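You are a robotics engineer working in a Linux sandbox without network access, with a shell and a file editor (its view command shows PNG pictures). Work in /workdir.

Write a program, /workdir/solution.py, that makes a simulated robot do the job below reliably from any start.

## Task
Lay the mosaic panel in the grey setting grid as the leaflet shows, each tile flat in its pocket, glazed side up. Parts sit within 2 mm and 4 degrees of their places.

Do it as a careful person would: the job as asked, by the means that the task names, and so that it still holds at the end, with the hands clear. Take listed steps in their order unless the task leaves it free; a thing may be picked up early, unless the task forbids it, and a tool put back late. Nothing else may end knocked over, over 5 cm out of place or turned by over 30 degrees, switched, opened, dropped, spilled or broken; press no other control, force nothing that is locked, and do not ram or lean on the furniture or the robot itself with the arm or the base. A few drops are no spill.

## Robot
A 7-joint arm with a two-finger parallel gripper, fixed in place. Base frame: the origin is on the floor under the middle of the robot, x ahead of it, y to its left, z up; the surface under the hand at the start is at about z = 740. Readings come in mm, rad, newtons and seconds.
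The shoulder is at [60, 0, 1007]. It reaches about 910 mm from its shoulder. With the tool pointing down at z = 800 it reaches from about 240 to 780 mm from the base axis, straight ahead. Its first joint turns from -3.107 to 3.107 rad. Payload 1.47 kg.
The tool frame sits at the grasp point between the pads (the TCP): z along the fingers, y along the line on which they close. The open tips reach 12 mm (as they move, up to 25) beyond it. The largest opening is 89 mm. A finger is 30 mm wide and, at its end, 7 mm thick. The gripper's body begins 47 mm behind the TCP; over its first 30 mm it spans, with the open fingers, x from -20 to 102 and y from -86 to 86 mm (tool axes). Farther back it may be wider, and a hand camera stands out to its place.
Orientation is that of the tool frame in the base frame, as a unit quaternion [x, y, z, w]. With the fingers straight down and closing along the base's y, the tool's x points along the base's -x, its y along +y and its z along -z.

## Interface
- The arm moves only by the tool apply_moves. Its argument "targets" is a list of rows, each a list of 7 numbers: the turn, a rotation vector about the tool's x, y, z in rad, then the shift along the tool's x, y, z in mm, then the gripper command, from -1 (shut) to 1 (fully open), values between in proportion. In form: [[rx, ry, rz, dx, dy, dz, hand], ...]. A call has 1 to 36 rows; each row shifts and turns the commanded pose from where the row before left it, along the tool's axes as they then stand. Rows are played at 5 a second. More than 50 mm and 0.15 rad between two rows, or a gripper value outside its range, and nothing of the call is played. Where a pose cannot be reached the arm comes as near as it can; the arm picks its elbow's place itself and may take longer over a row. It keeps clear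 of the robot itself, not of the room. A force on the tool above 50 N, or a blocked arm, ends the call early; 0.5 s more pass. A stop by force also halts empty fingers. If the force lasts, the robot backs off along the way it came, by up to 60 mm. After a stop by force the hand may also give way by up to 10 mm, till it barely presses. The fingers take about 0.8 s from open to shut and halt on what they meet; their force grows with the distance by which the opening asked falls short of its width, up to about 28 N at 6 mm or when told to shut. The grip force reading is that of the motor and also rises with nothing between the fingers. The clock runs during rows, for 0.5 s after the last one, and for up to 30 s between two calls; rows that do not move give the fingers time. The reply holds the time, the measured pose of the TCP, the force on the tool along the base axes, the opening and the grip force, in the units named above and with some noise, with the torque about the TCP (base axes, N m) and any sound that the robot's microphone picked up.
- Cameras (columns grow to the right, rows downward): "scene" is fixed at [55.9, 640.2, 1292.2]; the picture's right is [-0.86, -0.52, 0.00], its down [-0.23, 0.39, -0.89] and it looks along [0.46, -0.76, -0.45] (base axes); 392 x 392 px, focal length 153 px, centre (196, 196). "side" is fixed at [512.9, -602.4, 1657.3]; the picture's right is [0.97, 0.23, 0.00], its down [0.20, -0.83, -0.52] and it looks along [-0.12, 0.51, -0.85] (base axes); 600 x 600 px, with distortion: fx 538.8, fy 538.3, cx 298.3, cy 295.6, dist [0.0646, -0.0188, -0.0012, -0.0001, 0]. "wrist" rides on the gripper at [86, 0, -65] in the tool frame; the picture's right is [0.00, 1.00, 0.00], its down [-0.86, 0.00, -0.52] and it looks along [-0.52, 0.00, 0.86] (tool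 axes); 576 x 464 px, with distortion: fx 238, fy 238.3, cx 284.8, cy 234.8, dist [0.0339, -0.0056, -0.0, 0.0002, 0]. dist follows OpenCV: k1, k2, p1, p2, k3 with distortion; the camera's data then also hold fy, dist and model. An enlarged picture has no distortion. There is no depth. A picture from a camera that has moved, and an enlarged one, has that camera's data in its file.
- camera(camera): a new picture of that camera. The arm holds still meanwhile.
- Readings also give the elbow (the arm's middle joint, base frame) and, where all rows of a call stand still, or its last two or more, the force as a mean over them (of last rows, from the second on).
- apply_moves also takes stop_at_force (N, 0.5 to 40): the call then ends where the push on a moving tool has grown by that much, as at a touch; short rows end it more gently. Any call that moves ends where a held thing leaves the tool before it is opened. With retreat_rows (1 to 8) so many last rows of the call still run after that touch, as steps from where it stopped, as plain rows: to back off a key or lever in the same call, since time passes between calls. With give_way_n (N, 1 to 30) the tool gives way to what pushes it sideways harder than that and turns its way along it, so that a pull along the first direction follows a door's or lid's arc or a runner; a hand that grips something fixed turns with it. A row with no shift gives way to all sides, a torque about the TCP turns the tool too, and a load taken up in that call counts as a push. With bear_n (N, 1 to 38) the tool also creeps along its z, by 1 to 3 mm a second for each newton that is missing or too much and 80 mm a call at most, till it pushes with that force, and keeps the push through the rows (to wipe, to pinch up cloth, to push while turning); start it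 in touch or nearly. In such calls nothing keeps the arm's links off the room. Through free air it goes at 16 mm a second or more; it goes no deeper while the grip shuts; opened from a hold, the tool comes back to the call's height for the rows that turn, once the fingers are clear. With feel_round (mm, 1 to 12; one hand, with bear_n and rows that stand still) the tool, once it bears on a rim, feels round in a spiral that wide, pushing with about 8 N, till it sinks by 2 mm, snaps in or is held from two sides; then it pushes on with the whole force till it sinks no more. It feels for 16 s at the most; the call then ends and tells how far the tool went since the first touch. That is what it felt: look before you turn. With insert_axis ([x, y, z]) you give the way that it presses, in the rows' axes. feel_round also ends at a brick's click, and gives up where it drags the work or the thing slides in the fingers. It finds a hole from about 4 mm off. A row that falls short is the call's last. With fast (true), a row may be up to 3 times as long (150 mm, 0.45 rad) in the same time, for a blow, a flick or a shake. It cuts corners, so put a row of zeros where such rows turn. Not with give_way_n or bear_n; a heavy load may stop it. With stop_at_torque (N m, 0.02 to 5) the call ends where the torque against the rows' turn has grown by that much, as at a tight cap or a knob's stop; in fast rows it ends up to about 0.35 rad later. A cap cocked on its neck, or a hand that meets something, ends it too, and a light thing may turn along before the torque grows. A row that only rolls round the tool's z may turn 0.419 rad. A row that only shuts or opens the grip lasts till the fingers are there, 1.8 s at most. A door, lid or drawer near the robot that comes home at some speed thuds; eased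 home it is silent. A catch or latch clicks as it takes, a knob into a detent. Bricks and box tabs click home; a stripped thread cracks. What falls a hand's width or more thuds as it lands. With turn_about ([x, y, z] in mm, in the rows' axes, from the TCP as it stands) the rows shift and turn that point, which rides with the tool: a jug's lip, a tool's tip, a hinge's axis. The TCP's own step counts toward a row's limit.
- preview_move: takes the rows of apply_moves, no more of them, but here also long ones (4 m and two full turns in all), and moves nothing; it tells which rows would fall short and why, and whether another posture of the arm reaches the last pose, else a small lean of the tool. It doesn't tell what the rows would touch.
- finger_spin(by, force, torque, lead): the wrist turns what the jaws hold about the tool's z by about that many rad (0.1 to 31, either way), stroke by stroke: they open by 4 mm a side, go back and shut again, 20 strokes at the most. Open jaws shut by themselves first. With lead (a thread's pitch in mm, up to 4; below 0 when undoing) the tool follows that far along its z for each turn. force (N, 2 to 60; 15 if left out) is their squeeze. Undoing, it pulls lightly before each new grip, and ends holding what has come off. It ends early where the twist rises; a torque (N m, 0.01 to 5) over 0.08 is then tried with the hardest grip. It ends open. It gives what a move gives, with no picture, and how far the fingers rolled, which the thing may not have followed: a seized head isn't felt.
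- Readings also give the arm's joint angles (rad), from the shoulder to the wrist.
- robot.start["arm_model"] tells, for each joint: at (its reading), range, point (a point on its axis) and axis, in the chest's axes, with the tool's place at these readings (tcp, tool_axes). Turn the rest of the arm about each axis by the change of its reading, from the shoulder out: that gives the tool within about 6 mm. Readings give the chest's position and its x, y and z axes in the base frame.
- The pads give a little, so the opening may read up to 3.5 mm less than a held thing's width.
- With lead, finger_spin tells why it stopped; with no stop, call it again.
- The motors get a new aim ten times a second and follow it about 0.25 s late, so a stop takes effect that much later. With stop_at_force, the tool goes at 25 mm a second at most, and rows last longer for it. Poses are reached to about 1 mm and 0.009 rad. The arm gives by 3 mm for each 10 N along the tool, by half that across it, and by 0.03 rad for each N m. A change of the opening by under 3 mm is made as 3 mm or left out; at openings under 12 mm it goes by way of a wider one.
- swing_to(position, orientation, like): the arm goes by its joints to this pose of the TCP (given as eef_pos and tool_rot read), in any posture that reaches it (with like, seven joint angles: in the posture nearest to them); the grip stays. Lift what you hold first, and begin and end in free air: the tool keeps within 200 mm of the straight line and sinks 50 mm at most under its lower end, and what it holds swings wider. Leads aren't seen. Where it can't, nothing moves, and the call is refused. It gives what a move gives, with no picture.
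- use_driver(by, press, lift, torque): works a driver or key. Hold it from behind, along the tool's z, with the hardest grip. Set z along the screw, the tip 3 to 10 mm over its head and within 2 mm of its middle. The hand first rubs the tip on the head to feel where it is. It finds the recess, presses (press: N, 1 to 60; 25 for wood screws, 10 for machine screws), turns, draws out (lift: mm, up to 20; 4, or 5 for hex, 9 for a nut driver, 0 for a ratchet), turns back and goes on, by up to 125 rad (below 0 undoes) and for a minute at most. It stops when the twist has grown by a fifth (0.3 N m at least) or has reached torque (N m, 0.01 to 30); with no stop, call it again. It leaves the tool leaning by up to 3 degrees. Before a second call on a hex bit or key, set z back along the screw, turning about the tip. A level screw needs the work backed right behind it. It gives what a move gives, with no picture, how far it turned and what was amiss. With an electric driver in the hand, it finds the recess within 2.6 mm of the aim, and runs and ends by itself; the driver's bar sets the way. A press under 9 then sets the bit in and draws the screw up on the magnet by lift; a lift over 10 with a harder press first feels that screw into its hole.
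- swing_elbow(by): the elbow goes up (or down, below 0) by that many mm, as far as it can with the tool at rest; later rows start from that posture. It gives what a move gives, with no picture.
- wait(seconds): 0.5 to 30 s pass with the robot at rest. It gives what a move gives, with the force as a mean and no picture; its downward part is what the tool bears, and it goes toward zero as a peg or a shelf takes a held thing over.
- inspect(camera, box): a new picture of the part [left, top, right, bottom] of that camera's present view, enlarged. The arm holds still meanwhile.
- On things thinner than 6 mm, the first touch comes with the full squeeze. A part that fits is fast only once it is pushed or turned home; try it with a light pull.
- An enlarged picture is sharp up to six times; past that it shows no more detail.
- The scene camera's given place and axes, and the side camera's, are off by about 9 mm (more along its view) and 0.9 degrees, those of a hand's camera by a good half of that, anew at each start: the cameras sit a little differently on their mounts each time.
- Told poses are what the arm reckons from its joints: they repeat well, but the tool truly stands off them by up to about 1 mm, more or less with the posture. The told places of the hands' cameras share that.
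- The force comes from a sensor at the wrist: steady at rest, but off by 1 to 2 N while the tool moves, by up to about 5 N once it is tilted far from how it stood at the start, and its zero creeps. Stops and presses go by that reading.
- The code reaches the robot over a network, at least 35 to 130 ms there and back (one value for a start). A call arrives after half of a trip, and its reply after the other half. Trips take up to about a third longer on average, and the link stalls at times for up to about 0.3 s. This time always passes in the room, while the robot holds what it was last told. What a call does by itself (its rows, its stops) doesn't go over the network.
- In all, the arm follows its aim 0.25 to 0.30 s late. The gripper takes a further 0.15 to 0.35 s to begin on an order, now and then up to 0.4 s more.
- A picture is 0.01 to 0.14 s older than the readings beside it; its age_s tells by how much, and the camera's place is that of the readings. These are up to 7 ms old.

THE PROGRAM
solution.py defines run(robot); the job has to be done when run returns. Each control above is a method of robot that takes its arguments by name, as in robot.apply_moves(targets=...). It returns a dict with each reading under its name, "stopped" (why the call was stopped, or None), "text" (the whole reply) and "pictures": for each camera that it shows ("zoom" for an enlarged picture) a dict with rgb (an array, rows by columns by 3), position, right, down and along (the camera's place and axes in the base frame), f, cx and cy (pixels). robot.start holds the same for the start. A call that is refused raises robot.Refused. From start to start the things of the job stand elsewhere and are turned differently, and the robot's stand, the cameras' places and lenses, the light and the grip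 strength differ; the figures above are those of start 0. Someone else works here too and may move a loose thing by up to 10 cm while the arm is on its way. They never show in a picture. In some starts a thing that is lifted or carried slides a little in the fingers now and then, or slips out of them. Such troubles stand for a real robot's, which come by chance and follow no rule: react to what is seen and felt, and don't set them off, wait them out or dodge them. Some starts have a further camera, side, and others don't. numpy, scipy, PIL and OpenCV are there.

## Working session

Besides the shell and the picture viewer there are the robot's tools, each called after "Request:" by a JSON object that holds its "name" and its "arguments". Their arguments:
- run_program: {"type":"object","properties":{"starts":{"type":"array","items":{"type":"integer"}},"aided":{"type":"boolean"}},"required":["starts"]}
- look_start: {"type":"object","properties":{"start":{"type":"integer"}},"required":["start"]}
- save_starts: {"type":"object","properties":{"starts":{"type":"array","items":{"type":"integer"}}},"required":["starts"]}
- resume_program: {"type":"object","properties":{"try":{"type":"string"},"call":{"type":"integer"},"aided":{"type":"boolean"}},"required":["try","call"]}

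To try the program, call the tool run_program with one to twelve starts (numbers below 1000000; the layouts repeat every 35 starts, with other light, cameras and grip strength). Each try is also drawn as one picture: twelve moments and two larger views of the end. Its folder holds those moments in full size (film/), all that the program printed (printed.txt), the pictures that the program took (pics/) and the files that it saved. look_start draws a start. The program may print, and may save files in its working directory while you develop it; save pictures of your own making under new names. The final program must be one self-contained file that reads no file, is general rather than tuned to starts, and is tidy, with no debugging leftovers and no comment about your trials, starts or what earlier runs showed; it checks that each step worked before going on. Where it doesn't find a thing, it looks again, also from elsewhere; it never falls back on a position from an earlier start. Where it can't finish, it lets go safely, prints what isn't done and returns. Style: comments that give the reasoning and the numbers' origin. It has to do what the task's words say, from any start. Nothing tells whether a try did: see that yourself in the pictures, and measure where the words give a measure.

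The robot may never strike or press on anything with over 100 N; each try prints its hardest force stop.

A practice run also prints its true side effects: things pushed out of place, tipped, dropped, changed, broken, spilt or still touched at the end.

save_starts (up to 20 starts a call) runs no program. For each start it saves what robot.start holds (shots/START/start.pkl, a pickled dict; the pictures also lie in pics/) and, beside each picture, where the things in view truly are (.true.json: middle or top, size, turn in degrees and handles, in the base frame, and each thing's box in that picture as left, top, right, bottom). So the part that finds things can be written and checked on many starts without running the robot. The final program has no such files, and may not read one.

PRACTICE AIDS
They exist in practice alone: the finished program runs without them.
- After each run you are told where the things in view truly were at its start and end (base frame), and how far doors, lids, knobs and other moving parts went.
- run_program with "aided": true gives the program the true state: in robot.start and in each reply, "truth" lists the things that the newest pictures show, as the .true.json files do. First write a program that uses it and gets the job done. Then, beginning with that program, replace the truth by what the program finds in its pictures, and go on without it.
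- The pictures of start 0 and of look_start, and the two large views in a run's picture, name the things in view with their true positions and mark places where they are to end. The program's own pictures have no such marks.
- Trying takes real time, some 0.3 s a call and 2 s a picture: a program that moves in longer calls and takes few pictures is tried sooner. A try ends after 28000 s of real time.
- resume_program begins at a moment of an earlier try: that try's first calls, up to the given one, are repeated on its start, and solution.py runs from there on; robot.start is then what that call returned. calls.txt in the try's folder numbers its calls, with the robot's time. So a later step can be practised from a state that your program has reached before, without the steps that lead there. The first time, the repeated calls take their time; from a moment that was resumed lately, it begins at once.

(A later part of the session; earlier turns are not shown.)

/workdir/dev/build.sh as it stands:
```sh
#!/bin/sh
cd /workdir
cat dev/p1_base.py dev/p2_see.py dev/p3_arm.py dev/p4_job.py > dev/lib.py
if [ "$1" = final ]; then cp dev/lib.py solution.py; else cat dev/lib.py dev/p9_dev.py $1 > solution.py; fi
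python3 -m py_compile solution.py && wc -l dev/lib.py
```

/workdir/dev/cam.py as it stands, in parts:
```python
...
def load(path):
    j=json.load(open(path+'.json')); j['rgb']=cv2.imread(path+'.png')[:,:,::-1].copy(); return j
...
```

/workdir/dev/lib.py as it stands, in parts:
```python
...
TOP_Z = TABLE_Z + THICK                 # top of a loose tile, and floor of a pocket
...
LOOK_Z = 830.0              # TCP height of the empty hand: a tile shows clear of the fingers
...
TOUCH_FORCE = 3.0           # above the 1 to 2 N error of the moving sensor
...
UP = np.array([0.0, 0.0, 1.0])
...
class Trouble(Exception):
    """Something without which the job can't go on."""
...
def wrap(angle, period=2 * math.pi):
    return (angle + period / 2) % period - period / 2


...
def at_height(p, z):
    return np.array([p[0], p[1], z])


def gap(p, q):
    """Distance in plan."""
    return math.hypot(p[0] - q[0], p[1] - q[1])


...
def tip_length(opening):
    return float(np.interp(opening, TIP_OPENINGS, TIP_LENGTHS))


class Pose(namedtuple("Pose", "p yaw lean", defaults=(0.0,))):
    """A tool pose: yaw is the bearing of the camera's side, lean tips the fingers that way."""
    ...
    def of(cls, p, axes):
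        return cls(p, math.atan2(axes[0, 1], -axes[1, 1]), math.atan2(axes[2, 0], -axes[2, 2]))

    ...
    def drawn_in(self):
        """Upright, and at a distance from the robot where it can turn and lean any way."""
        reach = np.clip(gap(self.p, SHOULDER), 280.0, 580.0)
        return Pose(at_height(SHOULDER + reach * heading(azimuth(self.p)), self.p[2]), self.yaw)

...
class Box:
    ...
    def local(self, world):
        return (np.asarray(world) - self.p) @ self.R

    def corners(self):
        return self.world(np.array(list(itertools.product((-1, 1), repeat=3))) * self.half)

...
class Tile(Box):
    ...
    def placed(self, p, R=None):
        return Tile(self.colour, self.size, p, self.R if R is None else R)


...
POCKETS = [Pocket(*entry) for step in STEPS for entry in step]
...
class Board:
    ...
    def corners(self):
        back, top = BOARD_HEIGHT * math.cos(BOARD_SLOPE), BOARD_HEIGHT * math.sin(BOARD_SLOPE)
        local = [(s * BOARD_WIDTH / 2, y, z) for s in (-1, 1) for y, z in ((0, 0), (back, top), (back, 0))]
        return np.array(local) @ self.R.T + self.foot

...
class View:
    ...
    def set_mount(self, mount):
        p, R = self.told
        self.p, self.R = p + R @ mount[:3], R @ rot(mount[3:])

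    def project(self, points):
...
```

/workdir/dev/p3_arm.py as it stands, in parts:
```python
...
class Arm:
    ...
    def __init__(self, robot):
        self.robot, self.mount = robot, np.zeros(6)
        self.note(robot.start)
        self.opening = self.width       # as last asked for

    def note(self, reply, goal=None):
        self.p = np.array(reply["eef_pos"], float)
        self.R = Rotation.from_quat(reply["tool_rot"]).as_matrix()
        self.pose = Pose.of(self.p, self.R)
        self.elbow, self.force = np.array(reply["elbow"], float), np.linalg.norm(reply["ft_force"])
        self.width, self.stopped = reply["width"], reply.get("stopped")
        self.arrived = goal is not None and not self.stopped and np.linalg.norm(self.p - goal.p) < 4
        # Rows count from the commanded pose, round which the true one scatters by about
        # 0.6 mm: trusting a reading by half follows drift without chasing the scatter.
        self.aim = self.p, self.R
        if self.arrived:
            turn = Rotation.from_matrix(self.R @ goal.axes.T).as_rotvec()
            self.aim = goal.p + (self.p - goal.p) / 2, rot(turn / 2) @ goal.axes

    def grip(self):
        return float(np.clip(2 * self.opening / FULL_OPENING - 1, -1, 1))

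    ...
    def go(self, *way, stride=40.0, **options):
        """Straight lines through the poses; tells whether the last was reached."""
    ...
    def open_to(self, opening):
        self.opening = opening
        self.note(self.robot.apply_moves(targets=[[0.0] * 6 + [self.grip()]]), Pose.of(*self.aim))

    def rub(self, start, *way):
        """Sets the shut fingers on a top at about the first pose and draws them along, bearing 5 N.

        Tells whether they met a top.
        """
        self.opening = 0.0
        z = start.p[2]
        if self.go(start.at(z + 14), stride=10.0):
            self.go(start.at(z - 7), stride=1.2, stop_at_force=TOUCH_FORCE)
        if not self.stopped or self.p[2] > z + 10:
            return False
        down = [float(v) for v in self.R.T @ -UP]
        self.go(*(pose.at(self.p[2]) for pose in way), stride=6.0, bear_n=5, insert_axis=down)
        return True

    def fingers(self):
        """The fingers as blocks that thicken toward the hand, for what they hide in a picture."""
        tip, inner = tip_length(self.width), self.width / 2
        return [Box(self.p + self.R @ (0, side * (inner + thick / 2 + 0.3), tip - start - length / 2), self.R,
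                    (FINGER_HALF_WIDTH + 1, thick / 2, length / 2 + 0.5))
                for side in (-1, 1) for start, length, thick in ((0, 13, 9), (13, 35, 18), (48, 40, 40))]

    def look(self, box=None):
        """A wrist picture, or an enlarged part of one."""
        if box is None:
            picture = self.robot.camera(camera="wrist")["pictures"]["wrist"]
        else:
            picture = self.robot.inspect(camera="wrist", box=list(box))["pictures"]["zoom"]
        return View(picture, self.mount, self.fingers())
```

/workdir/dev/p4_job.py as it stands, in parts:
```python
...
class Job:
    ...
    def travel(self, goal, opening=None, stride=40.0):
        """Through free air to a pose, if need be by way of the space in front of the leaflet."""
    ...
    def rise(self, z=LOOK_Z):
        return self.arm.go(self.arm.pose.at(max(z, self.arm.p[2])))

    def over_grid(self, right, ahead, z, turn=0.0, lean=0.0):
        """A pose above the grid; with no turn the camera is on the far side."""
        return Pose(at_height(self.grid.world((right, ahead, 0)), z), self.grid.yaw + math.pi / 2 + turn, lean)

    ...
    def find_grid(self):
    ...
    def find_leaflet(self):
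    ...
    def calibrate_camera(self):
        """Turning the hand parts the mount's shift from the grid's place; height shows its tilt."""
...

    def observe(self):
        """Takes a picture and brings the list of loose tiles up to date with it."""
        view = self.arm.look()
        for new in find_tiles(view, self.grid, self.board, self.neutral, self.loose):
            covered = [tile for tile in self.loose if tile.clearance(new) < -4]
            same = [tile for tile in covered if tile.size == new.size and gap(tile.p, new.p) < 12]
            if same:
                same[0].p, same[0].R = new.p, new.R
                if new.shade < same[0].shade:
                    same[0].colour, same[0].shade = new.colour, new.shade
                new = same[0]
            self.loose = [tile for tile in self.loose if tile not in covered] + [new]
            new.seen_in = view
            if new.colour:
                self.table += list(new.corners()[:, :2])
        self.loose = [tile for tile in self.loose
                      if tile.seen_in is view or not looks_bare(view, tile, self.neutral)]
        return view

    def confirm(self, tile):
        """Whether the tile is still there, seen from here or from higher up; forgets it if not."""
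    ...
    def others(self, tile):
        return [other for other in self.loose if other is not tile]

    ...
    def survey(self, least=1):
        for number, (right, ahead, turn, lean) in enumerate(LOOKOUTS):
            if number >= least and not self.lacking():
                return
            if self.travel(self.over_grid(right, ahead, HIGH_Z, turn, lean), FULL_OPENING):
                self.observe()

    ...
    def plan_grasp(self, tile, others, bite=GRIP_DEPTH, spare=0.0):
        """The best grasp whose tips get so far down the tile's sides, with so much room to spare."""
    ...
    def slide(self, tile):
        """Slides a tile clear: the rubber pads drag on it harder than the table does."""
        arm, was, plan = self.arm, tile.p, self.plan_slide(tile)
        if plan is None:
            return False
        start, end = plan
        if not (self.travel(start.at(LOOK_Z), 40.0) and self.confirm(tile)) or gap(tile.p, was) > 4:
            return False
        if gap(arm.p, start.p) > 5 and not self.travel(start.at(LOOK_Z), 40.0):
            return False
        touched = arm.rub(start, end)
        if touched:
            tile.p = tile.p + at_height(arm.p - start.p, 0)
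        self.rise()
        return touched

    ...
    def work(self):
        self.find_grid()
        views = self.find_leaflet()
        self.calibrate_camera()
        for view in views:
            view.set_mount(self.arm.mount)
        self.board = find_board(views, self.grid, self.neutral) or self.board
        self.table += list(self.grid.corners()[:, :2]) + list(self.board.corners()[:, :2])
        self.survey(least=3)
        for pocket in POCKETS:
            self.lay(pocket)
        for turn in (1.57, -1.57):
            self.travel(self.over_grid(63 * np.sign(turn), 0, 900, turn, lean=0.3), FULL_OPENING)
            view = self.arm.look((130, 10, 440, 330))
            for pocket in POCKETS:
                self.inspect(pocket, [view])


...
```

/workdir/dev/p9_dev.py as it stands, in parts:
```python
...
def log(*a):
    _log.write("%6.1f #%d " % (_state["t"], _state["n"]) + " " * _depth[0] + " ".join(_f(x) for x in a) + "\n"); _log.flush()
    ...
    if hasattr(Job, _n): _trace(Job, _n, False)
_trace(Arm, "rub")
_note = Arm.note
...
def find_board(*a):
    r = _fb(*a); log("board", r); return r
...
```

View /workdir/dev/a.png

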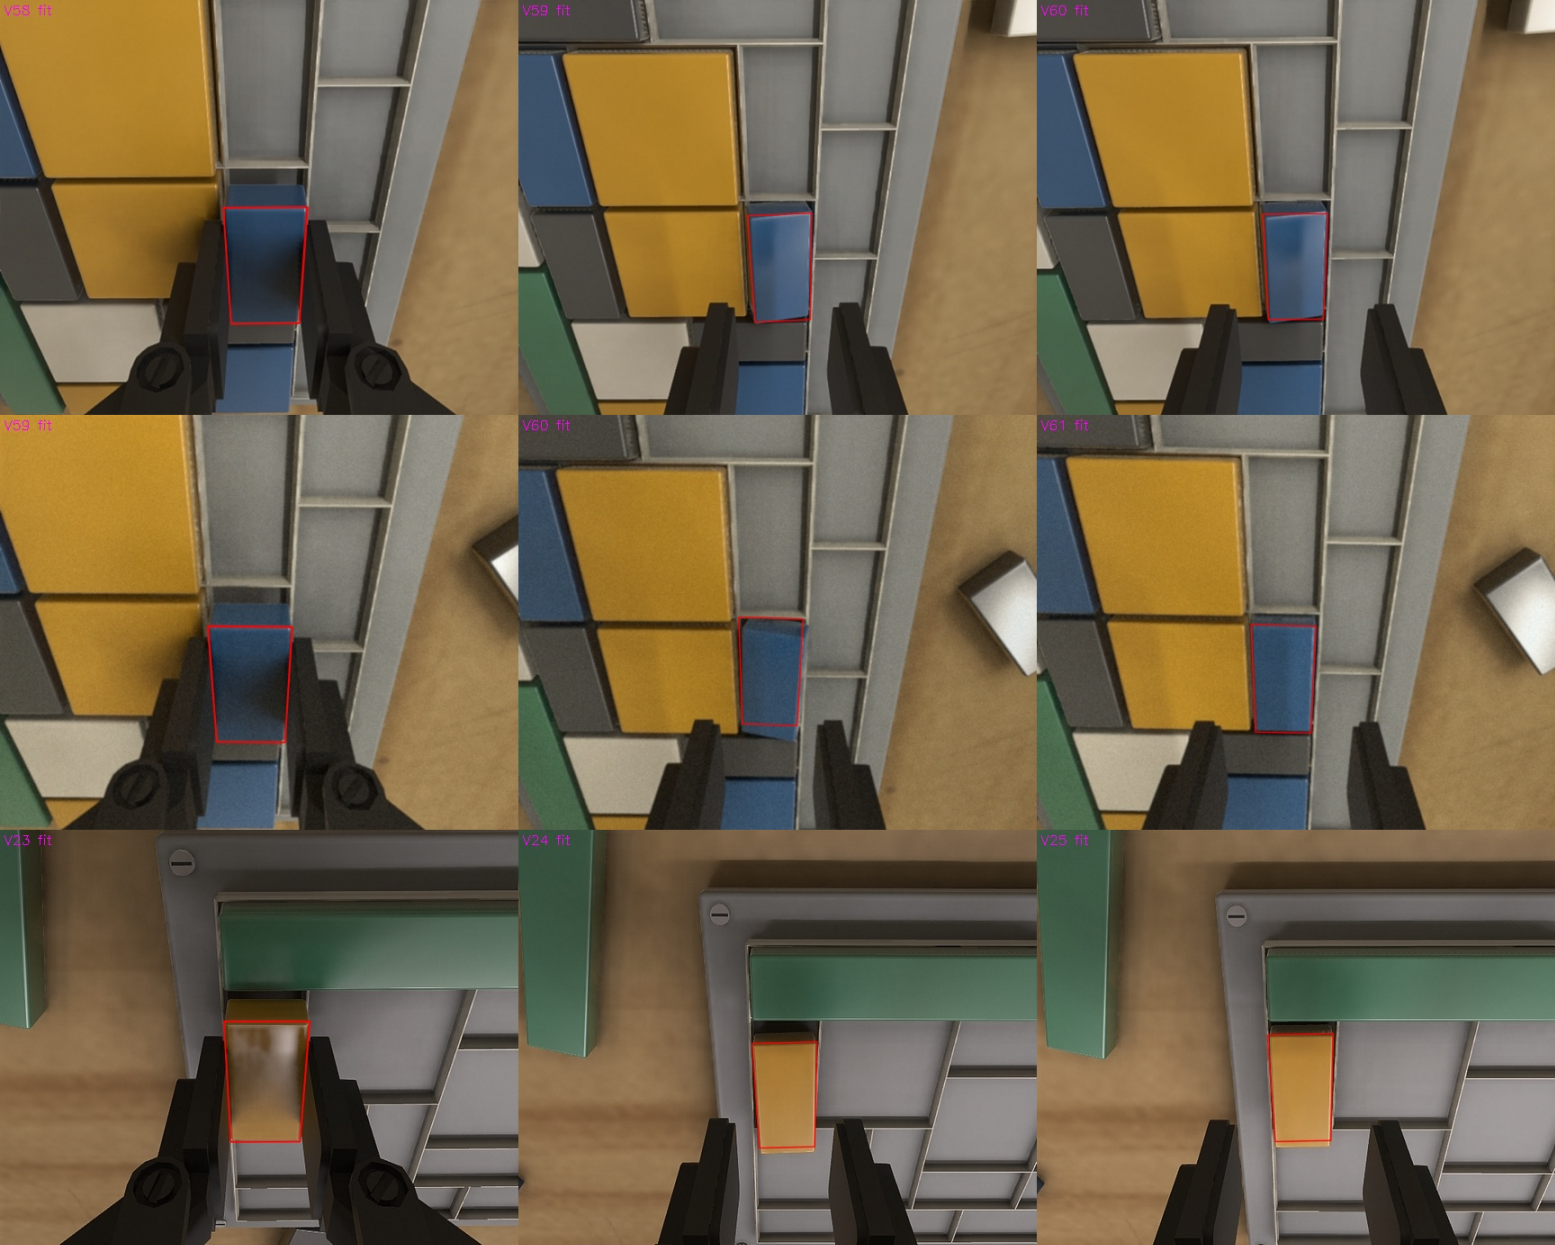

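```bash
cd /workdir && cat > dev/stat1.py <<'E'
import re,sys,glob
import numpy as np
for d in sys.argv[1:]:
    L=open(d+'/log.txt').read().split('\n'); out=[]
    for i,l in enumerate(L):
        if '> place' in l:
            name=re.search(r'the (\w+ \d+ x \d+) tile at column (\d+), row (\d+)',l).groups()
            fs=[]
            for m in L[i+1:]:
                if '< place' in m: break
                g=re.search(r'fit \(V(\d+)\).*share (\S+) d \[(.*?)\] r \[(.*?)\]',m)
                if g: fs.append((g.group(1),float(g.group(2)),np.array(g.group(3).split(),float),np.array(g.group(4).split(),float)))
            if fs and (fs[0][1]<0.93 or abs(fs[0][2][0])>0.7 or len(fs)>2):
                print(d[5:],name,' | '.join('V%s %.2f d%s r%.1f'%(f[0],f[1],f[2],f[3][1]) for f in fs))
E
python3 dev/stat1.py runs/011_*; for s in 0 3 11 23; do grep -B14 "< pick = None" runs/011_start$s/log.txt | cut -c1-260 | grep -v " fit "; echo ----; done
```

```text
011_start0 ('yellow 49 x 23', '1', '2') V21 1.00 d[-0.91 -0.65  0.04] r-0.0 | V21 1.00 d[-2.28 -0.44 -1.27] r1.7
011_start0 ('blue 49 x 23', '6', '2') V31 0.92 d[-0.27  0.44  0.03] r0.0 | V31 1.00 d[-0.34  0.53  0.59] r3.4
011_start0 ('grey 49 x 23', '8', '2') V34 0.90 d[-0.26 -0.07  0.04] r0.1 | V34 0.91 d[-0.78 -0.08 -0.5 ] r1.7
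011_start0 ('blue 49 x 49', '9', '2') V37 0.27 d[-0.    0.48 -0.06] r0.0 | V37 0.75 d[ 1.82  0.06 -3.98] r-3.7
011_start0 ('yellow 49 x 49', '6', '3') V44 0.50 d[ 0.12  0.22 -0.04] r0.0 | V44 1.00 d[-0.9  -0.37 -3.91] r0.4
011_start0 ('blue 49 x 49', '1', '4') V47 1.00 d[-0.95 -0.66  0.14] r0.1 | V47 0.80 d[ 0.36 -0.26  1.7 ] r-1.7
011_start0 ('grey 49 x 23', '3', '4') V50 0.83 d[ 0.48 -0.27 -0.03] r0.1 | V50 0.75 d[ 2.42 -0.11  2.65] r1.8
011_start0 ('grey 49 x 23', '6', '5') V57 0.98 d[-1.03 -0.03  0.13] r0.0 | V57 0.97 d[-2.06  0.12 -0.81] r2.0
011_start11 ('white 49 x 49', '2', '2') V28 1.00 d[-0.73 -0.    0.03] r0.0 | V28 1.00 d[-1.32 -0.08 -0.56] r1.3
011_start11 ('grey 49 x 23', '8', '2') V37 0.44 d[ 0.53 -0.35 -0.02] r0.0 | V37 1.00 d[-0.86 -0.78 -2.7 ] r-0.4
011_start11 ('yellow 49 x 49', '6', '3') V47 0.77 d[ 1.08 -0.38 -0.27] r-0.1 | V47 0.99 d[-0.21  0.14 -2.53] r-1.2
011_start11 ('grey 49 x 23', '3', '4') V54 0.83 d[-0.23 -0.5   0.07] r0.1 | V54 1.00 d[-0.47 -0.54 -0.1 ] r2.5
011_start11 ('blue 49 x 23', '4', '5') V57 0.67 d[ 0.56  0.3  -0.08] r0.0 | V57 1.00 d[-0.92 -0.38 -2.92] r-0.9
011_start23 ('grey 49 x 23', '4', '2') V30 1.00 d[ 0.73 -0.55 -0.12] r0.0 | V30 1.00 d[ 1.01 -0.44 -0.35] r1.6
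011_start23 ('grey 49 x 23', '3', '4') V55 0.96 d[-0.91  0.3   0.13] r0.0 | V55 1.00 d[-1.93 -0.68 -0.79] r2.4
011_start23 ('blue 49 x 23', '4', '5') V59 1.00 d[ 0.96  0.13 -0.21] r-0.0 | V59 1.00 d[ 0.24  0.14 -1.3 ] r1.2
011_start23 ('white 49 x 49', '8', '4') V67 0.87 d[-0.35 -0.26 -0.06] r0.0 | V67 1.00 d[-1.63 -0.33 -1.53] r2.5
011_start23 ('yellow 49 x 23', '10', '4') V71 1.00 d[ 0.87 -0.17 -0.22] r-0.0 | V71 1.00 d[ 0.43 -0.32 -0.85] r1.0
011_start23 ('green 101 x 23', '7', '6') V83 1.00 d[-0.82 -0.7  -0.13] r-0.2 | V83 1.00 d[ 2.53 -0.62  0.3 ] r2.8
011_start27 ('green 101 x 23', '1', '1') V12 0.94 d[0.79 0.15 0.07] r0.1 | V12 0.94 d[1.36 0.2  0.64] r0.2
011_start27 ('yellow 49 x 23', '1', '2') V21 0.91 d[-0.57 -0.12 -0.01] r-0.0 | V21 0.99 d[-2.2  -0.06 -1.78] r2.1
011_start27 ('grey 49 x 23', '4', '2') V27 0.92 d[ 0.41 -0.41 -0.06] r0.0 | V27 0.92 d[-0.02 -0.38 -0.67] r1.3
011_start27 ('grey 49 x 23', '8', '2') V34 0.84 d[-0.13  0.09  0.04] r0.1 | V34 0.84 d[-0.27  0.1  -0.11] r1.2
011_start27 ('grey 49 x 23', '3', '4') V51 0.80 d[-0.71 -0.11  0.11] r0.1 | V51 0.79 d[-1.36 -0.13 -0.41] r3.0
011_start27 ('grey 49 x 23', '6', '5') V60 0.56 d[ 0.53 -0.07 -0.09] r0.0 | V60 1.00 d[ 0.41 -0.37 -2.42] r-0.3
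011_start27 ('yellow 49 x 23', '10', '4') V67 0.81 d[ 0.33  0.02 -0.06] r0.0 | V67 0.84 d[-0.28  0.06 -0.87] r1.3
011_start27 ('white 49 x 23', '5', '6') V73 0.88 d[ 0.57  0.1  -0.02] r0.1 | V73 0.88 d[0.86 0.09 0.2 ] r0.6
011_start3 ('white 49 x 23', '5', '1') V15 0.88 d[0.46 0.09 0.01] r0.1 | V15 0.88 d[1.14 0.05 0.63] r0.2
011_start3 ('green 101 x 23', '7', '1') V18 0.96 d[-0.78  0.1   0.11] r-0.0 | V18 0.96 d[-0.54  0.04  0.7 ] r-0.9
011_start3 ('yellow 49 x 23', '1', '2') V21 0.80 d[-0.06 -0.02  0.01] r0.0 | V21 0.95 d[-0.59  0.18 -0.56] r1.0
011_start3 ('grey 49 x 23', '4', '2') V27 0.90 d[-0.09  0.05  0.07] r0.1 | V27 0.94 d[-0.03  0.07  0.16] r1.2
011_start3 ('blue 49 x 23', '6', '2') V30 0.90 d[ 0.11  0.2  -0.04] r-0.0 | V30 0.98 d[-0.8   0.39 -1.05] r1.1
011_start3 ('yellow 49 x 49', '6', '3') V49 0.99 d[-1.12  0.11  0.27] r0.1 | V49 1.00 d[-0.9   0.18  0.74] r1.2
011_start3 ('yellow 49 x 23', '10', '4') V69 0.88 d[-0.17  0.27  0.07] r0.1 | V69 0.80 d[0.13 0.12 0.42] r0.8
011_start31 ('white 49 x 23', '5', '1') V15 0.90 d[-0.07 -0.22  0.05] r0.1 | V15 0.92 d[-0.03 -0.11  0.1 ] r1.1
011_start31 ('yellow 49 x 23', '1', '2') V21 0.90 d[-0.48  0.34  0.06] r0.0 | V21 0.90 d[-0.9   0.32 -0.29] r0.5
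011_start31 ('grey 49 x 23', '8', '2') V35 0.81 d[ 0.05 -0.14 -0.01] r0.0 | V35 1.00 d[-2.45  0.25 -2.92] r4.9
011_start31 ('blue 49 x 49', '9', '2') V38 1.00 d[-1.15  0.18  0.06] r-0.0 | V38 1.00 d[-1.86  0.16 -0.56] r0.6 | V39 1.00 d[-0.49  0.47  0.08] r0.1 | V39 0.92 d[-1.    0.26 -0.42] r1.4
011_start31 ('grey 49 x 23', '3', '4') V53 0.81 d[-0.64 -0.19  0.1 ] r0.0 | V53 0.94 d[-1.55 -0.07 -0.73] r1.8
011_start31 ('yellow 49 x 23', '10', '4') V70 0.36 d[-0.   -0.04 -0.01] r-0.0 | V70 0.92 d[ 0.79 -0.4  -2.19] r0.8 | V71 0.92 d[ 0.28  0.09 -0.04] r0.0 | V71 0.92 d[0.37 0.09 0.01] r-0.0
011_start31 ('white 49 x 23', '5', '6') V79 0.88 d[ 0.06 -0.34  0.05] r0.1 | V79 0.81 d[ 0.42 -0.24  0.45] r0.2
011_start31 ('green 101 x 23', '7', '6') V82 0.91 d[-0.75  0.24  0.11] r0.1 | V82 0.90 d[-2.75 -0.21 -2.73] r4.1
 340.2 #308   < inspect the grey 49 x 23 tile at column 6, row 5 (V58) = (T(grey 49x23 427.0 -27.1 758.5 y-1.573 t0.013), True)
 340.2 #308  < seat = True
 340.2 #308 < lay = None
 340.2 #308 > lay the white 49 x 49 tile at column 8, row 4
 340.2 #308  > pick T(white 49x49 332.8 -51.6 746.0 y1.361 t0.000) G(P(332.8 -51.6 766.1 y6.073 l0.000) 49/49 open 61)
 343.9 #310   . at P(333.1 -52.0 830.6 y-0.206 l0.004) err [0.31 -0.39 0.60] w 61.20 F [0.20 0.30 0.30] elb 1294 q7 -0.08  
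 343.9 #311   picture V59
 343.9 #311   tiles V59 3 (T(white 49x49 334.1 -52.7 746.2 y1.359 t0.000), T(white 49x23 351.1 -182.5 746.0 y1.241 t0.000))
 345.4 #312   . at P(334.1 -52.7 785.6 y-0.212 l-0.001) err [0.02 -0.02 0.35] w 61.20 F [0.60 0.20 0.60] elb 1304 q7 -0.05  
 346.8 #313   . at P(334.1 -52.9 766.0 y-0.212 l0.002) err [0.02 -0.22 -0.25] w 61.20 F [0.20 0.40 0.50] elb 1304 q7 -0.05  
 348.3 #314   . at P(334.0 -52.9 766.3 y-0.212 l0.002) err [-0.09 -0.11 0.17] w 0.00 F [0.00 0.40 0.30] elb 1304 q7 -0.05  
 349.9 #315   . at P(334.0 -52.9 766.3 y-0.212 l0.002) err [-0.04 -0.06 0.09] w 61.50 F [0.00 0.40 0.30] elb 1304 q7 -0.05  
 350.9 #316   . at P(334.5 -52.7 830.2 y-0.212 l0.004) err [0.50 0.20 0.20] w 61.50 F [0.30 0.30 0.40] elb 1295 q7 -0.07  
 350.9 #316  < pick = None
 350.9 #316  > pick T(white 49x49 334.1 -52.7 746.2 y1.359 t0.000) G(P(334.1 -52.7 766.3 y6.071 l0.000) 49/49 open 61)
 351.7 #318   . at P(334.2 -52.7 830.2 y-0.212 l0.002) err [0.12 -0.02 0.20] w 61.50 F [0.20 0.20 0.30] elb 1295 q7 -0.07  
 351.7 #319   picture V60
 351.7 #319   tiles V60 3 (T(white 49x49 323.8 -118.6 746.2 y1.364 t0.000), T(white 49x23 350.9 -182.2 746.1 y1.242 t0.000))
 353.4 #321   . at P(335.4 -53.1 899.9 y-0.190 l0.026) err [0.43 -0.25 -0.10] w 88.40 F [0.20 0.40 0.20] elb 1275 q7 -0.09  
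 353.4 #322   picture V61
 353.4 #322   tiles V61 3 (T(white 49x49 323.2 -118.9 745.9 y1.364 t0.000), T(white 49x23 351.0 -182.5 746.0 y1.245 t0.000))
 353.4 #322  < pick = None
----
 175.6 #150   . at P(454.1 -26.3 790.3 y1.579 l0.000) err [0.13 0.11 -0.02] w 24.50 F [-0.30 0.60 -0.10] elb 1293 q7 -1.58  
 176.9 #151   . at P(454.1 -26.3 790.2 y1.579 l0.000) err [0.07 0.05 -0.11] w 28.30 F [-0.30 0.50 -0.10] elb 1293 q7 -1.58  
 177.7 #152   . at P(453.1 -26.2 824.3 y1.579 l-0.001) err [-1.00 0.10 -0.70] w 28.30 F [0.20 0.70 -0.10] elb 1300 q7 -1.65  
 177.7 #152  < place = True
 177.7 #152  > seat the blue 49 x 23 tile at column 6, row 2
 177.7 #153   picture V31
 177.7 #153   < inspect the blue 49 x 23 tile at column 6, row 2 (V31) = (T(blue 49x23 453.4 -24.3 759.1 y-1.578 t0.004), True)
 177.7 #153  < seat = True
 177.7 #153 < lay = None
 177.7 #153 > lay the grey 49 x 23 tile at column 8, row 2
 177.7 #153  > pick T(grey 49x23 277.0 3.3 746.0 y2.336 t0.000) G(P(277.0 3.3 768.3 y5.477 l0.000) 49/23 open 35)
 182.5 #155   . at P(300.9 -0.9 829.9 y-0.493 l0.004) err [23.93 -4.20 -0.10] w 35.30 F [-0.40 0.60 0.10] elb 1269 q7 0.23 NOT-ARRIVED STOP stopped in row 18: the arm was blocked (arm near the robot's body); the commanded pose is now the measured one
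 182.5 #155   TRAVEL-FAILED P(277.0 3.3 830.0 y5.477 l0.000)
 182.5 #155  < pick = None
--
 252.0 #215    < inspect the grey 49 x 23 tile at column 8, row 2 (V40) = (T(grey 49x23 441.1 -63.9 757.2 y-0.014 t0.018), True)
 252.0 #215   < seat = True
 252.0 #215  < recover = None
 252.0 #215 < lay = None
 252.0 #215 > lay the blue 49 x 49 tile at column 9, row 2
 252.0 #215  > pick T(blue 49x49 497.3 -289.4 746.0 y1.801 t0.000) G(P(497.3 -289.4 766.1 y4.942 l0.000) 49/49 open 61)
 255.0 #217   . at P(497.6 -289.4 830.1 y-1.343 l-0.003) err [0.30 0.01 0.10] w 60.90 F [-0.40 0.60 0.10] elb 1263 q7 0.69  
 255.0 #218   picture V41
 255.0 #218   tiles V41 2 (T(blue 49x49 497.8 -290.0 746.0 y1.801 t0.000))
 256.5 #219   . at P(498.2 -290.4 785.3 y-1.343 l0.006) err [0.42 -0.42 0.21] w 60.90 F [0.10 0.20 0.10] elb 1248 q7 0.67  
 257.9 #220   . at P(498.1 -289.9 765.9 y-1.340 l0.007) err [0.32 0.08 -0.19] w 60.90 F [-0.30 0.60 -0.10] elb 1241 q7 0.66  
 259.8 #221   . at P(497.8 -289.8 766.0 y-1.340 l0.002) err [-0.14 0.14 0.00] w 0.00 F [-0.40 0.20 -0.10] elb 1241 q7 0.67  
 261.4 #222   . at P(497.8 -289.8 766.0 y-1.340 l0.002) err [-0.07 0.07 0.00] w 61.60 F [-0.40 0.30 -0.10] elb 1241 q7 0.67  
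 262.5 #223   . at P(497.7 -290.0 830.3 y-1.340 l-0.002) err [-0.10 -0.20 0.30] w 61.60 F [0.10 0.40 -0.20] elb 1263 q7 0.68  
 262.5 #223  < pick = None
----
 119.7 #106   < inspect the yellow 49 x 23 tile at column 1, row 2 (V25) = (T(yellow 49x23 442.1 17.8 758.9 y-0.004 t0.006), True)
 119.7 #106  < seat = True
 119.7 #106 < lay = None
 119.7 #106 > lay the white 49 x 49 tile at column 2, row 2
 119.7 #106  > pick T(white 49x49 551.2 -191.0 746.2 y0.216 t0.000) G(P(551.2 -191.0 766.3 y0.216 l0.000) 49/49 open 61)
 121.6 #108   . at P(551.8 -190.5 830.0 y0.214 l-0.002) err [0.64 0.46 0.00] w 60.40 F [0.30 -0.40 -0.30] elb 1259 q7 -0.74  
 121.6 #109   picture V26
 121.6 #109   tiles V26 1 (T(white 49x49 550.7 -190.9 746.1 y0.216 t0.000))
 122.9 #110   . at P(550.4 -191.1 784.8 y0.210 l-0.002) err [-0.30 -0.21 -0.39] w 60.40 F [0.50 -0.20 0.00] elb 1244 q7 -0.77  
 124.2 #111   . at P(550.2 -191.5 766.7 y0.222 l-0.002) err [-0.50 -0.61 0.51] w 60.40 F [0.50 -0.30 -0.10] elb 1237 q7 -0.79  
 125.8 #112   . at P(550.1 -191.3 766.3 y0.222 l-0.002) err [-0.35 -0.11 -0.14] w 0.00 F [0.10 -0.10 -0.10] elb 1237 q7 -0.79  
 127.4 #113   . at P(550.1 -191.3 766.3 y0.222 l-0.002) err [-0.18 -0.05 -0.07] w 60.80 F [0.10 -0.20 -0.10] elb 1237 q7 -0.79  
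 128.5 #114   . at P(550.1 -191.1 830.2 y0.222 l0.000) err [0.00 0.20 0.20] w 60.80 F [0.20 -0.40 0.10] elb 1260 q7 -0.74  
 128.5 #114  < pick = None
----
 201.9 #168 > lay the grey 49 x 23 tile at column 8, row 2
 201.9 #168  > pick T(grey 49x23 371.5 -414.1 746.0 y2.799 t0.000) G(P(371.5 -414.1 768.3 y5.940 l0.000) 49/23 open 35)
 205.9 #170   . at P(371.7 -414.4 829.4 y-0.342 l-0.001) err [0.16 -0.29 -0.60] w 34.90 F [-0.40 0.40 0.10] elb 1265 q7 -0.64  
 205.9 #171   picture V35
 205.9 #171   tiles V35 1 ()
 208.1 #173   . at P(334.0 -363.5 898.6 y-0.929 l0.303) err [0.34 0.27 -1.40] w 88.90 F [0.10 0.70 0.00] elb 1304 q7 0.04  
 208.1 #174   picture V36
 208.1 #174   tiles V36 2 (T(grey 49x23 371.8 -414.3 745.9 y2.802 t0.000))
 210.4 #176   . at P(371.8 -415.1 829.9 y-0.338 l0.002) err [0.04 -0.77 -0.10] w 35.30 F [-0.30 0.60 0.10] elb 1265 q7 -0.65  
 211.8 #177   . at P(371.9 -413.9 787.5 y-0.340 l0.000) err [0.14 0.43 0.23] w 35.30 F [-0.20 0.50 0.40] elb 1252 q7 -0.66  
 213.3 #178   . at P(371.0 -414.3 767.8 y-0.340 l0.000) err [-0.76 0.03 -0.47] w 35.30 F [-0.10 0.70 0.00] elb 1245 q7 -0.67  
 214.8 #179   . at P(370.8 -414.3 767.8 y-0.340 l0.000) err [-0.58 0.01 -0.23] w 0.00 F [0.00 0.80 -0.20] elb 1245 q7 -0.67  
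 216.2 #180   . at P(370.8 -414.3 767.8 y-0.340 l0.000) err [-0.29 0.01 -0.12] w 34.90 F [-0.20 0.80 0.10] elb 1245 q7 -0.67  
 218.1 #181   . at P(370.9 -414.3 829.2 y-0.339 l-0.004) err [0.10 0.00 -0.80] w 34.90 F [-0.30 0.80 0.10] elb 1265 q7 -0.65  
 218.1 #181  < pick = None
----
```

```bash
cd /workdir && ls shots/11 shots/11/pics && python3 - <<'E'
import json,glob
for f in glob.glob('shots/11/pics/*.true.json'):
    d=json.load(open(f)); print(f,type(d),len(d)); 
    x=d if isinstance(d,list) else d.get('things',d)
    print(str(x)[:900])
E
cat dev/t5.py | head -50; grep -E "board|calibrate|SURVEYED" runs/011_start11/log.txt runs/011_start27/log.txt | cut -c1-300
```

```text
shots/11:
pics
start.pkl

shots/11/pics:
000_scene.json
000_scene.png
000_scene.true.json
000_side.json
000_side.png
000_side.true.json
000_wrist.json
000_wrist.png
000_wrist.true.json
shots/11/pics/000_wrist.true.json <class 'dict'> 2
[{'name': 'green border strip', 'centre': [507.0, -542.0, 746.0], 'size': [101.0, 23.0, 12.0], 'yaw': 156.0, 'tilt': 0, 'foot_top_z': [740.0, 752.0]}, {'name': 'white half tile', 'centre': [510.0, -403.0, 746.0], 'size': [49.0, 23.0, 12.0], 'yaw': 169.0, 'tilt': 0, 'foot_top_z': [740.0, 752.0]}, {'name': 'green border strip', 'centre': [589.0, -37.0, 746.0], 'size': [101.0, 23.0, 12.0], 'yaw': 65.0, 'tilt': 0, 'foot_top_z': [740.0, 752.0], 'box': [162, 270, 223, 300]}, {'name': 'yellow half tile', 'centre': [325.0, -365.0, 746.0], 'size': [49.0, 23.0, 12.0], 'yaw': -72.0, 'tilt': 0, 'foot_top_z': [740.0, 752.0]}, {'name': 'white square tile', 'centre': [427.0, 298.0, 746.0], 'size': [49.0, 49.0, 12.0], 'yaw': 165.0, 'tilt': 0, 'foot_top_z': [740.0, 752.0], 'box': [378, 179, 429, 220]}, {'name': 'grey half tile', 'centre': [322.0, -283.0, 746.0], 'size': [49.0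, 23.0, 12.0], 'yaw': -4.0, '
shots/11/pics/000_side.true.json <class 'dict'> 2
[{'name': 'green border strip', 'centre': [507.0, -542.0, 746.0], 'size': [101.0, 23.0, 12.0], 'yaw': 156.0, 'tilt': 0, 'foot_top_z': [740.0, 752.0], 'box': [431, 375, 487, 399]}, {'name': 'white half tile', 'centre': [510.0, -403.0, 746.0], 'size': [49.0, 23.0, 12.0], 'yaw': 169.0, 'tilt': 0, 'foot_top_z': [740.0, 752.0], 'box': [394, 328, 421, 347]}, {'name': 'green border strip', 'centre': [589.0, -37.0, 746.0], 'size': [101.0, 23.0, 12.0], 'yaw': 65.0, 'tilt': 0, 'foot_top_z': [740.0, 752.0], 'box': [317, 212, 336, 242]}, {'name': 'yellow half tile', 'centre': [325.0, -365.0, 746.0], 'size': [49.0, 23.0, 12.0], 'yaw': -72.0, 'tilt': 0, 'foot_top_z': [740.0, 752.0], 'box': [312, 360, 339, 383]}, {'name': 'white square tile', 'centre': [427.0, 298.0, 746.0], 'size': [49.0, 49.0, 12.0], 'yaw': 165.0, 'tilt': 0, 'foot_top_z': [740.0, 752.0], 'box': [191, 176, 214, 193]}, {'name': 'grey h
shots/11/pics/000_scene.true.json <class 'dict'> 2
[{'name': 'green border strip', 'centre': [507.0, -542.0, 746.0], 'size': [101.0, 23.0, 12.0], 'yaw': 156.0, 'tilt': 0, 'foot_top_z': [740.0, 752.0], 'box': [271, 231, 296, 246]}, {'name': 'white half tile', 'centre': [510.0, -403.0, 746.0], 'size': [49.0, 23.0, 12.0], 'yaw': 169.0, 'tilt': 0, 'foot_top_z': [740.0, 752.0], 'box': [248, 213, 260, 223]}, {'name': 'green border strip', 'centre': [589.0, -37.0, 746.0], 'size': [101.0, 23.0, 12.0], 'yaw': 65.0, 'tilt': 0, 'foot_top_z': [740.0, 752.0], 'box': [196, 161, 208, 176]}, {'name': 'yellow half tile', 'centre': [325.0, -365.0, 746.0], 'size': [49.0, 23.0, 12.0], 'yaw': -72.0, 'tilt': 0, 'foot_top_z': [740.0, 752.0], 'box': [214, 238, 228, 248]}, {'name': 'white square tile', 'centre': [427.0, 298.0, 746.0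], 'size': [49.0, 49.0, 12.0], 'yaw': 165.0, 'tilt': 0, 'foot_top_z': [740.0, 752.0], 'box': [132, 151, 143, 160]}, {'name': 'grey h
from replay import *
R=parse('runs/009_start0'); ims=[]
for n,r in R.items():
    if r.held is None: continue
    v=view_of(r); g=r.held.placed(r.pose.p+r.pose.axes@r.held.p,r.pose.axes@r.held.R)
    t,sh=fit_tile([v],g,{0:(8,.5),2:(3,.5),4:(.15,.015)},(4,.3,1.,.005,.04,.005))
    print(n,r.held.kind,round(sh,2),g.local(t.p),Rotation.from_matrix(g.R.T@t.R).as_rotvec()*100)
    if n in (12,13,17,57,160,298):
        im=v.rgb.copy(); draw(im,v,t); label(im,str(n))
        for f in v.fingers: draw(im,v,f,(0,255,255),True)
        ims.append(im)
show(ims,3)
runs/011_start11/log.txt:  10.6 #10 board Board(649 -63 y-1.571)
runs/011_start11/log.txt:  24.8 #25 calibrate ([-3.44 3.69 7.35 3.10 5.93 0.38], B(415.34 -99.85 752.00 y-1.5713))
runs/011_start11/log.txt:  24.8 #25 board Board(643 -60 y-1.571)
runs/011_start11/log.txt:  37.9 #36 SURVEYED 20 lacking {} (T(green 101x23 583.3 368.7 746.0 y0.064 t0.000), T(grey 49x23 262.0 206.8 746.0 y0.377 t0.000), T(yellow 49x49 435.7 124.1 746.0 y0.079 t0.000), T(blue 49x49 297.8 275.1 746.0 y3.041 t0.000), T(white 49x49 427.0 299.7 746.0 y1.310 t0.000), 
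runs/011_start27/log.txt:   5.3 #6 board Board(568 424 y-0.785)
runs/011_start27/log.txt:  20.1 #21 calibrate ([-2.52 2.41 -2.84 6.61 1.14 1.97], B(434.17 293.86 752.00 y-0.7871))
runs/011_start27/log.txt:  20.1 #21 board Board(567 428 y-0.787)
runs/011_start27/log.txt:  31.5 #31 SURVEYED 20 lacking {} (T(green 101x23 448.6 666.5 746.0 y0.811 t0.000), T(blue 49x49 168.0 373.0 746.0 y0.986 t0.000), T(grey 49x23 134.0 658.4 746.0 y2.605 t0.000), T(white 49x49 195.2 617.6 746.0 y2.353 t0.000), T(white 49x23 109.3 518.3 746.0 y1.278 t0.000), T
```

View /workdir/runs/011_start11/film.png

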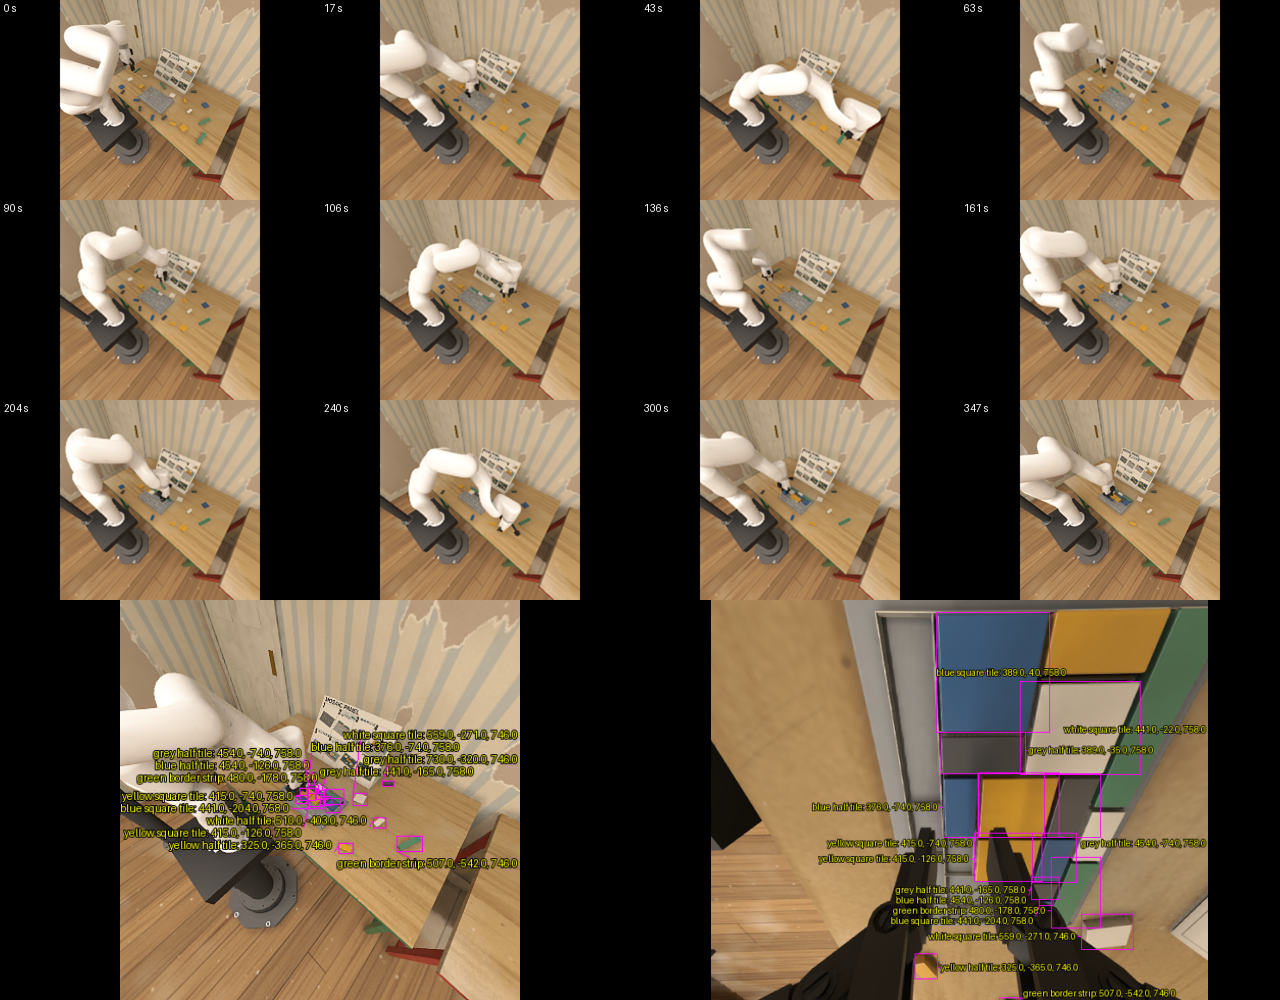

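```bash
cd /workdir && python3 - <<'E'
import json,glob
d=json.load(open('shots/11/pics/000_scene.true.json')); print(d.keys())
for k,v in d.items():
    print(k,len(v))
    if k!='things': print(str(v)[:600])
for t in d['things']: print(t['name'],t['centre'],t['size'],t['yaw'],t['tilt'])
for s in range(35):
    print(s,[len(json.load(open(f))['things']) for f in sorted(glob.glob('shots/%d/pics/*.true.json'%s))],end='; ')
E
```

```text
dict_keys(['time_s', 'things'])Traceback (most recent call last):
  File "<stdin>", line 4, in <module>
TypeError: object of type 'float' has no len()
```

```bash
cd /workdir && python3 - <<'E'
import json,glob
d=json.load(open('shots/11/pics/000_scene.true.json'))
for t in d['things']: print({k:v for k,v in t.items() if k not in('box','foot_top_z')})
for s in range(35):
    print(s,[len(json.load(open(f))['things']) for f in sorted(glob.glob('shots/%d/pics/*.true.json'%s))],end='; ')
E
```

```text
{'name': 'green border strip', 'centre': [507.0, -542.0, 746.0], 'size': [101.0, 23.0, 12.0], 'yaw': 156.0, 'tilt': 0}
{'name': 'white half tile', 'centre': [510.0, -403.0, 746.0], 'size': [49.0, 23.0, 12.0], 'yaw': 169.0, 'tilt': 0}
{'name': 'green border strip', 'centre': [589.0, -37.0, 746.0], 'size': [101.0, 23.0, 12.0], 'yaw': 65.0, 'tilt': 0}
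{'name': 'yellow half tile', 'centre': [325.0, -365.0, 746.0], 'size': [49.0, 23.0, 12.0], 'yaw': -72.0, 'tilt': 0}
{'name': 'white square tile', 'centre': [427.0, 298.0, 746.0], 'size': [49.0, 49.0, 12.0], 'yaw': 165.0, 'tilt': 0}
{'name': 'grey half tile', 'centre': [322.0, -283.0, 746.0], 'size': [49.0, 23.0, 12.0], 'yaw': -4.0, 'tilt': 0}
{'name': 'blue half tile', 'centre': [286.0, 26.0, 746.0], 'size': [49.0, 23.0, 12.0], 'yaw': 121.0, 'tilt': 0}
{'name': 'grey half tile', 'centre': [730.0, -320.0, 746.0], 'size': [49.0, 23.0, 12.0], 'yaw': -53.0, 'tilt': 0}
{'name': 'blue square tile', 'centre': [654.0, -476.0, 746.0], 'size': [49.0, 49.0, 12.0], 'yaw': -25.0, 'tilt': 0}
{'name': 'yellow square tile', 'centre': [353.0, -446.0, 746.0], 'size': [49.0, 49.0, 12.0], 'yaw': 79.0, 'tilt': 0}
{'name': 'yellow square tile', 'centre': [435.0, 123.0, 746.0], 'size': [49.0, 49.0, 12.0], 'yaw': -85.0, 'tilt': 0}
{'name': 'blue square tile', 'centre': [297.0, 275.0, 746.0], 'size': [49.0, 49.0, 12.0], 'yaw': -6.0, 'tilt': 0}
{'name': 'grey half tile', 'centre': [248.0, -68.0, 746.0], 'size': [49.0, 23.0, 12.0], 'yaw': -134.0, 'tilt': 0}
{'name': 'blue half tile', 'centre': [258.0, -210.0, 746.0], 'size': [49.0, 23.0, 12.0], 'yaw': -152.0, 'tilt': 0}
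{'name': 'grey half tile', 'centre': [262.0, 206.0, 746.0], 'size': [49.0, 23.0, 12.0], 'yaw': -158.0, 'tilt': 0}
{'name': 'white square tile', 'centre': [551.0, -191.0, 746.0], 'size': [49.0, 49.0, 12.0], 'yaw': -168.0, 'tilt': 0}
0 [16, 16, 16]; 1 [16, 16, 16]; 2 [16, 16, 16]; 3 [16, 16, 16]; 4 [16, 16, 16]; 5 [16, 16, 16]; 6 [16, 16, 16]; 7 [16, 16, 16]; 8 [16, 16, 16]; 9 [16, 16, 16]; 10 [16, 16, 16]; 11 [16, 16, 16]; 12 [16, 16, 16]; 13 [16, 16, 16]; 14 [16, 16, 16]; 15 [16, 16, 16]; 16 [16, 16, 16]; 17 [16, 16, 16]; 18 [16, 16, 16]; 19 [16, 16, 16]; 20 [16, 16, 16]; 21 [16, 16, 16]; 22 [16, 16, 16]; 23 [16, 16, 16]; 24 [16, 16, 16]; 25 [16, 16, 16]; 26 [16, 16, 16]; 27 [16, 16, 16]; 28 [16, 16, 16]; 29 [16, 16, 16]; 30 [16, 16, 16]; 31 [16, 16, 16]; 32 [16, 16, 16]; 33 [16, 16, 16]; 34 [16, 16, 16]; 
```

```bash
cd /workdir && python3 - <<'E'
import re
p='dev/p3_arm.py'; s=open(p).read()
s=s.replace('''        self.robot, self.mount = robot, np.zeros(6)
        self.note(robot.start)''','''        self.robot, self.mount = robot, np.zeros(6)
        self.height_error = 0.0         # by which the told height is too great
        self.note(robot.start)''')
s=s.replace('''        self.p = np.array(reply["eef_pos"], float)
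''','''        self.p = np.array(reply["eef_pos"], float) - self.height_error * UP
''')
old=s[s.index('    def rub(self'):s.index('    def fingers(self)')]
new='''    def touch(self, pose):
        """Lowers the shut fingers onto a top expected at a pose; gives how much higher it is, or None."""
        self.opening = 0.0
        z = pose.p[2]
        if self.go(pose.at(z + 12), stride=10.0):
            self.go(pose.at(z - 7), stride=1.2, stop_at_force=TOUCH_FORCE)     # 6 mm/s: a light touch
            if self.stopped:
                return self.p[2] - z
        return None

    def rub(self, *way, stride=6.0):
        """After a touch, draws the fingers through these poses, bearing down with 5 N."""
        here, down = Pose.of(*self.aim), [float(v) for v in self.R.T @ -UP]
        # Rows that stand still let the push build up, or the pads would slide over the tile.
        self.go(here, here, here, *(pose.at(here.p[2]) for pose in way), stride=stride, bear_n=5, insert_axis=down)

'''
s=s.replace(old,new); open(p,'w').write(s)

p='dev/p4_job.py'; s=open(p).read()
s=s.replace('''        touched = arm.rub(start, end)
        if touched:
            tile.p''','''        touched = arm.touch(start) is not None
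        if touched:
            arm.rub(end)
            tile.p''')
s=s.replace('''    def observe(self):''','''    def calibrate_height(self):
        """Touches the floor of a square pocket: the told height may be over a millimetre out."""
        pocket = next(pocket for pocket in POCKETS if pocket.cells[2:] == (2, 2) and abs(pocket.middle[0]) < 30)
        pose = self.over_grid(*pocket.middle[:2], TOP_Z + tip_length(0.0))
        for attempt in range(3):
            error = self.arm.touch(pose) if self.travel(pose.at(LOOK_Z), 0.0) else None
            self.rise()
            if error is not None and abs(error) < 4:
                self.arm.height_error = error
                return
        raise Trouble("the pockets' floor wasn't felt where it should be")

    def observe(self):''')
s=s.replace('''        self.calibrate_camera()
        for view''','''        self.calibrate_camera()
        self.calibrate_height()
        for view''')
open(p,'w').write(s)
E
sed -i 's/^_trace(Arm, "rub")/_trace(Arm, "touch", False)/' dev/p9_dev.py
cat > dev/x_survey.py <<'E'

import json, random
def _work(self):
    arm = self.arm
    self.find_grid()
    views = self.find_leaflet()
    self.calibrate_camera()
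    self.calibrate_height()
    log("HEIGHT", arm.height_error)
    for view in views:
        view.set_mount(self.arm.mount)
    self.board = find_board(views, self.grid, self.neutral) or self.board
    self.table += list(self.grid.corners()[:, :2]) + list(self.board.corners()[:, :2])
    self.survey(least=3)
    # leaflet picture
    f = self.board.foot; n = self.board.R[:, 1]
    if self.travel(Pose(at_height(f - 150 * n, 1000.0), math.atan2(n[1], n[0]), 1.2).drawn_in()._replace(lean=1.25)):
        v = arm.look(); cv2.imwrite("leaflet.png", v.rgb[:, :, ::-1])
        c = self.board.corners(); uv = v.project(c[[0, 1, 3, 4]])
        box = [int(max(0, uv[:, 0].min() - 10)), int(max(0, uv[:, 1].min() - 10)), int(min(575, uv[:, 0].max() + 10)), int(min(463, uv[:, 1].max() + 10))]
        v = arm.look(box); im = v.rgb.copy()
        for q in v.project(c): cv2.circle(im, tuple(int(a) for a in np.clip(q, -999, 2000)), 3, (255, 0, 0))
        cv2.imwrite("leaflet_zoom.png", im[:, :, ::-1])
    json.dump(dict(grid=[*self.grid.p, self.grid.yaw], board=[*self.board.foot[:2], math.atan2(self.board.R[1, 0], self.board.R[0, 0])],
                   tiles=[[t.colour, t.size, list(t.p), t.yaw] for t in self.loose], neutral=[float(a) for a in self.neutral]), open("layout.json", "w"))
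    # drop trials
    ok = [t for t in self.loose if t.colour in ("blue", "green") and self.plan_grasp(t, self.others(t), spare=12.0)]
    ok.sort(key=lambda t: gap(t.p, self.grid.p))
    chosen = [next((t for t in ok if t.size == size), None) for size in ((49, 23), (49, 49))]
    for tile, count in zip(chosen, (12, 4)):
        if tile is None: continue
        grasp = self.plan_grasp(tile, self.others(tile))
        if not (self.travel(grasp.pose.at(LOOK_Z), grasp.opening) and self.confirm(tile)): continue
        for k in range(count):
            grasp = self.plan_grasp(tile, self.others(tile))
            if grasp is None: break
            if gap(grasp.pose.p, arm.p) > 15 or abs(wrap(grasp.pose.yaw - arm.pose.yaw)) > 0.3:
                if not self.travel(grasp.pose.at(LOOK_Z), grasp.opening): break
            before = tile.placed(tile.p)
            if self.grip(grasp, grasp.pose.p[2] + 9.8):
                g = self.gripped_at; local = (before.p - g.p) @ g.axes * (1, 0, 1); w = grasp.across
                m = "ABCD"[k % 4]
                for o in dict(A=(1.2, 5), B=(5,), C=(-2, 1.2, 5), D=(-1.0, 2.2, 6))[m]:
                    at = arm.pose; arm.open_to(w + o)
                at = arm.pose
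                arm.opening = grasp.opening
                self.rise()
                if not self.confirm(tile): continue
                d = (tile.p - at.p) @ at.axes - local
                log("DROP", m, w, "dx %.2f dy %.2f dyaw %.3f" % (d[0], d[1], wrap(tile.yaw - at.yaw, math.pi / 2)), "x0 %.2f" % local[0])
            elif not self.confirm(tile): break
Job.work = _work
E
dev/build.sh dev/x_survey.py
```

```text
1390 dev/lib.py
```

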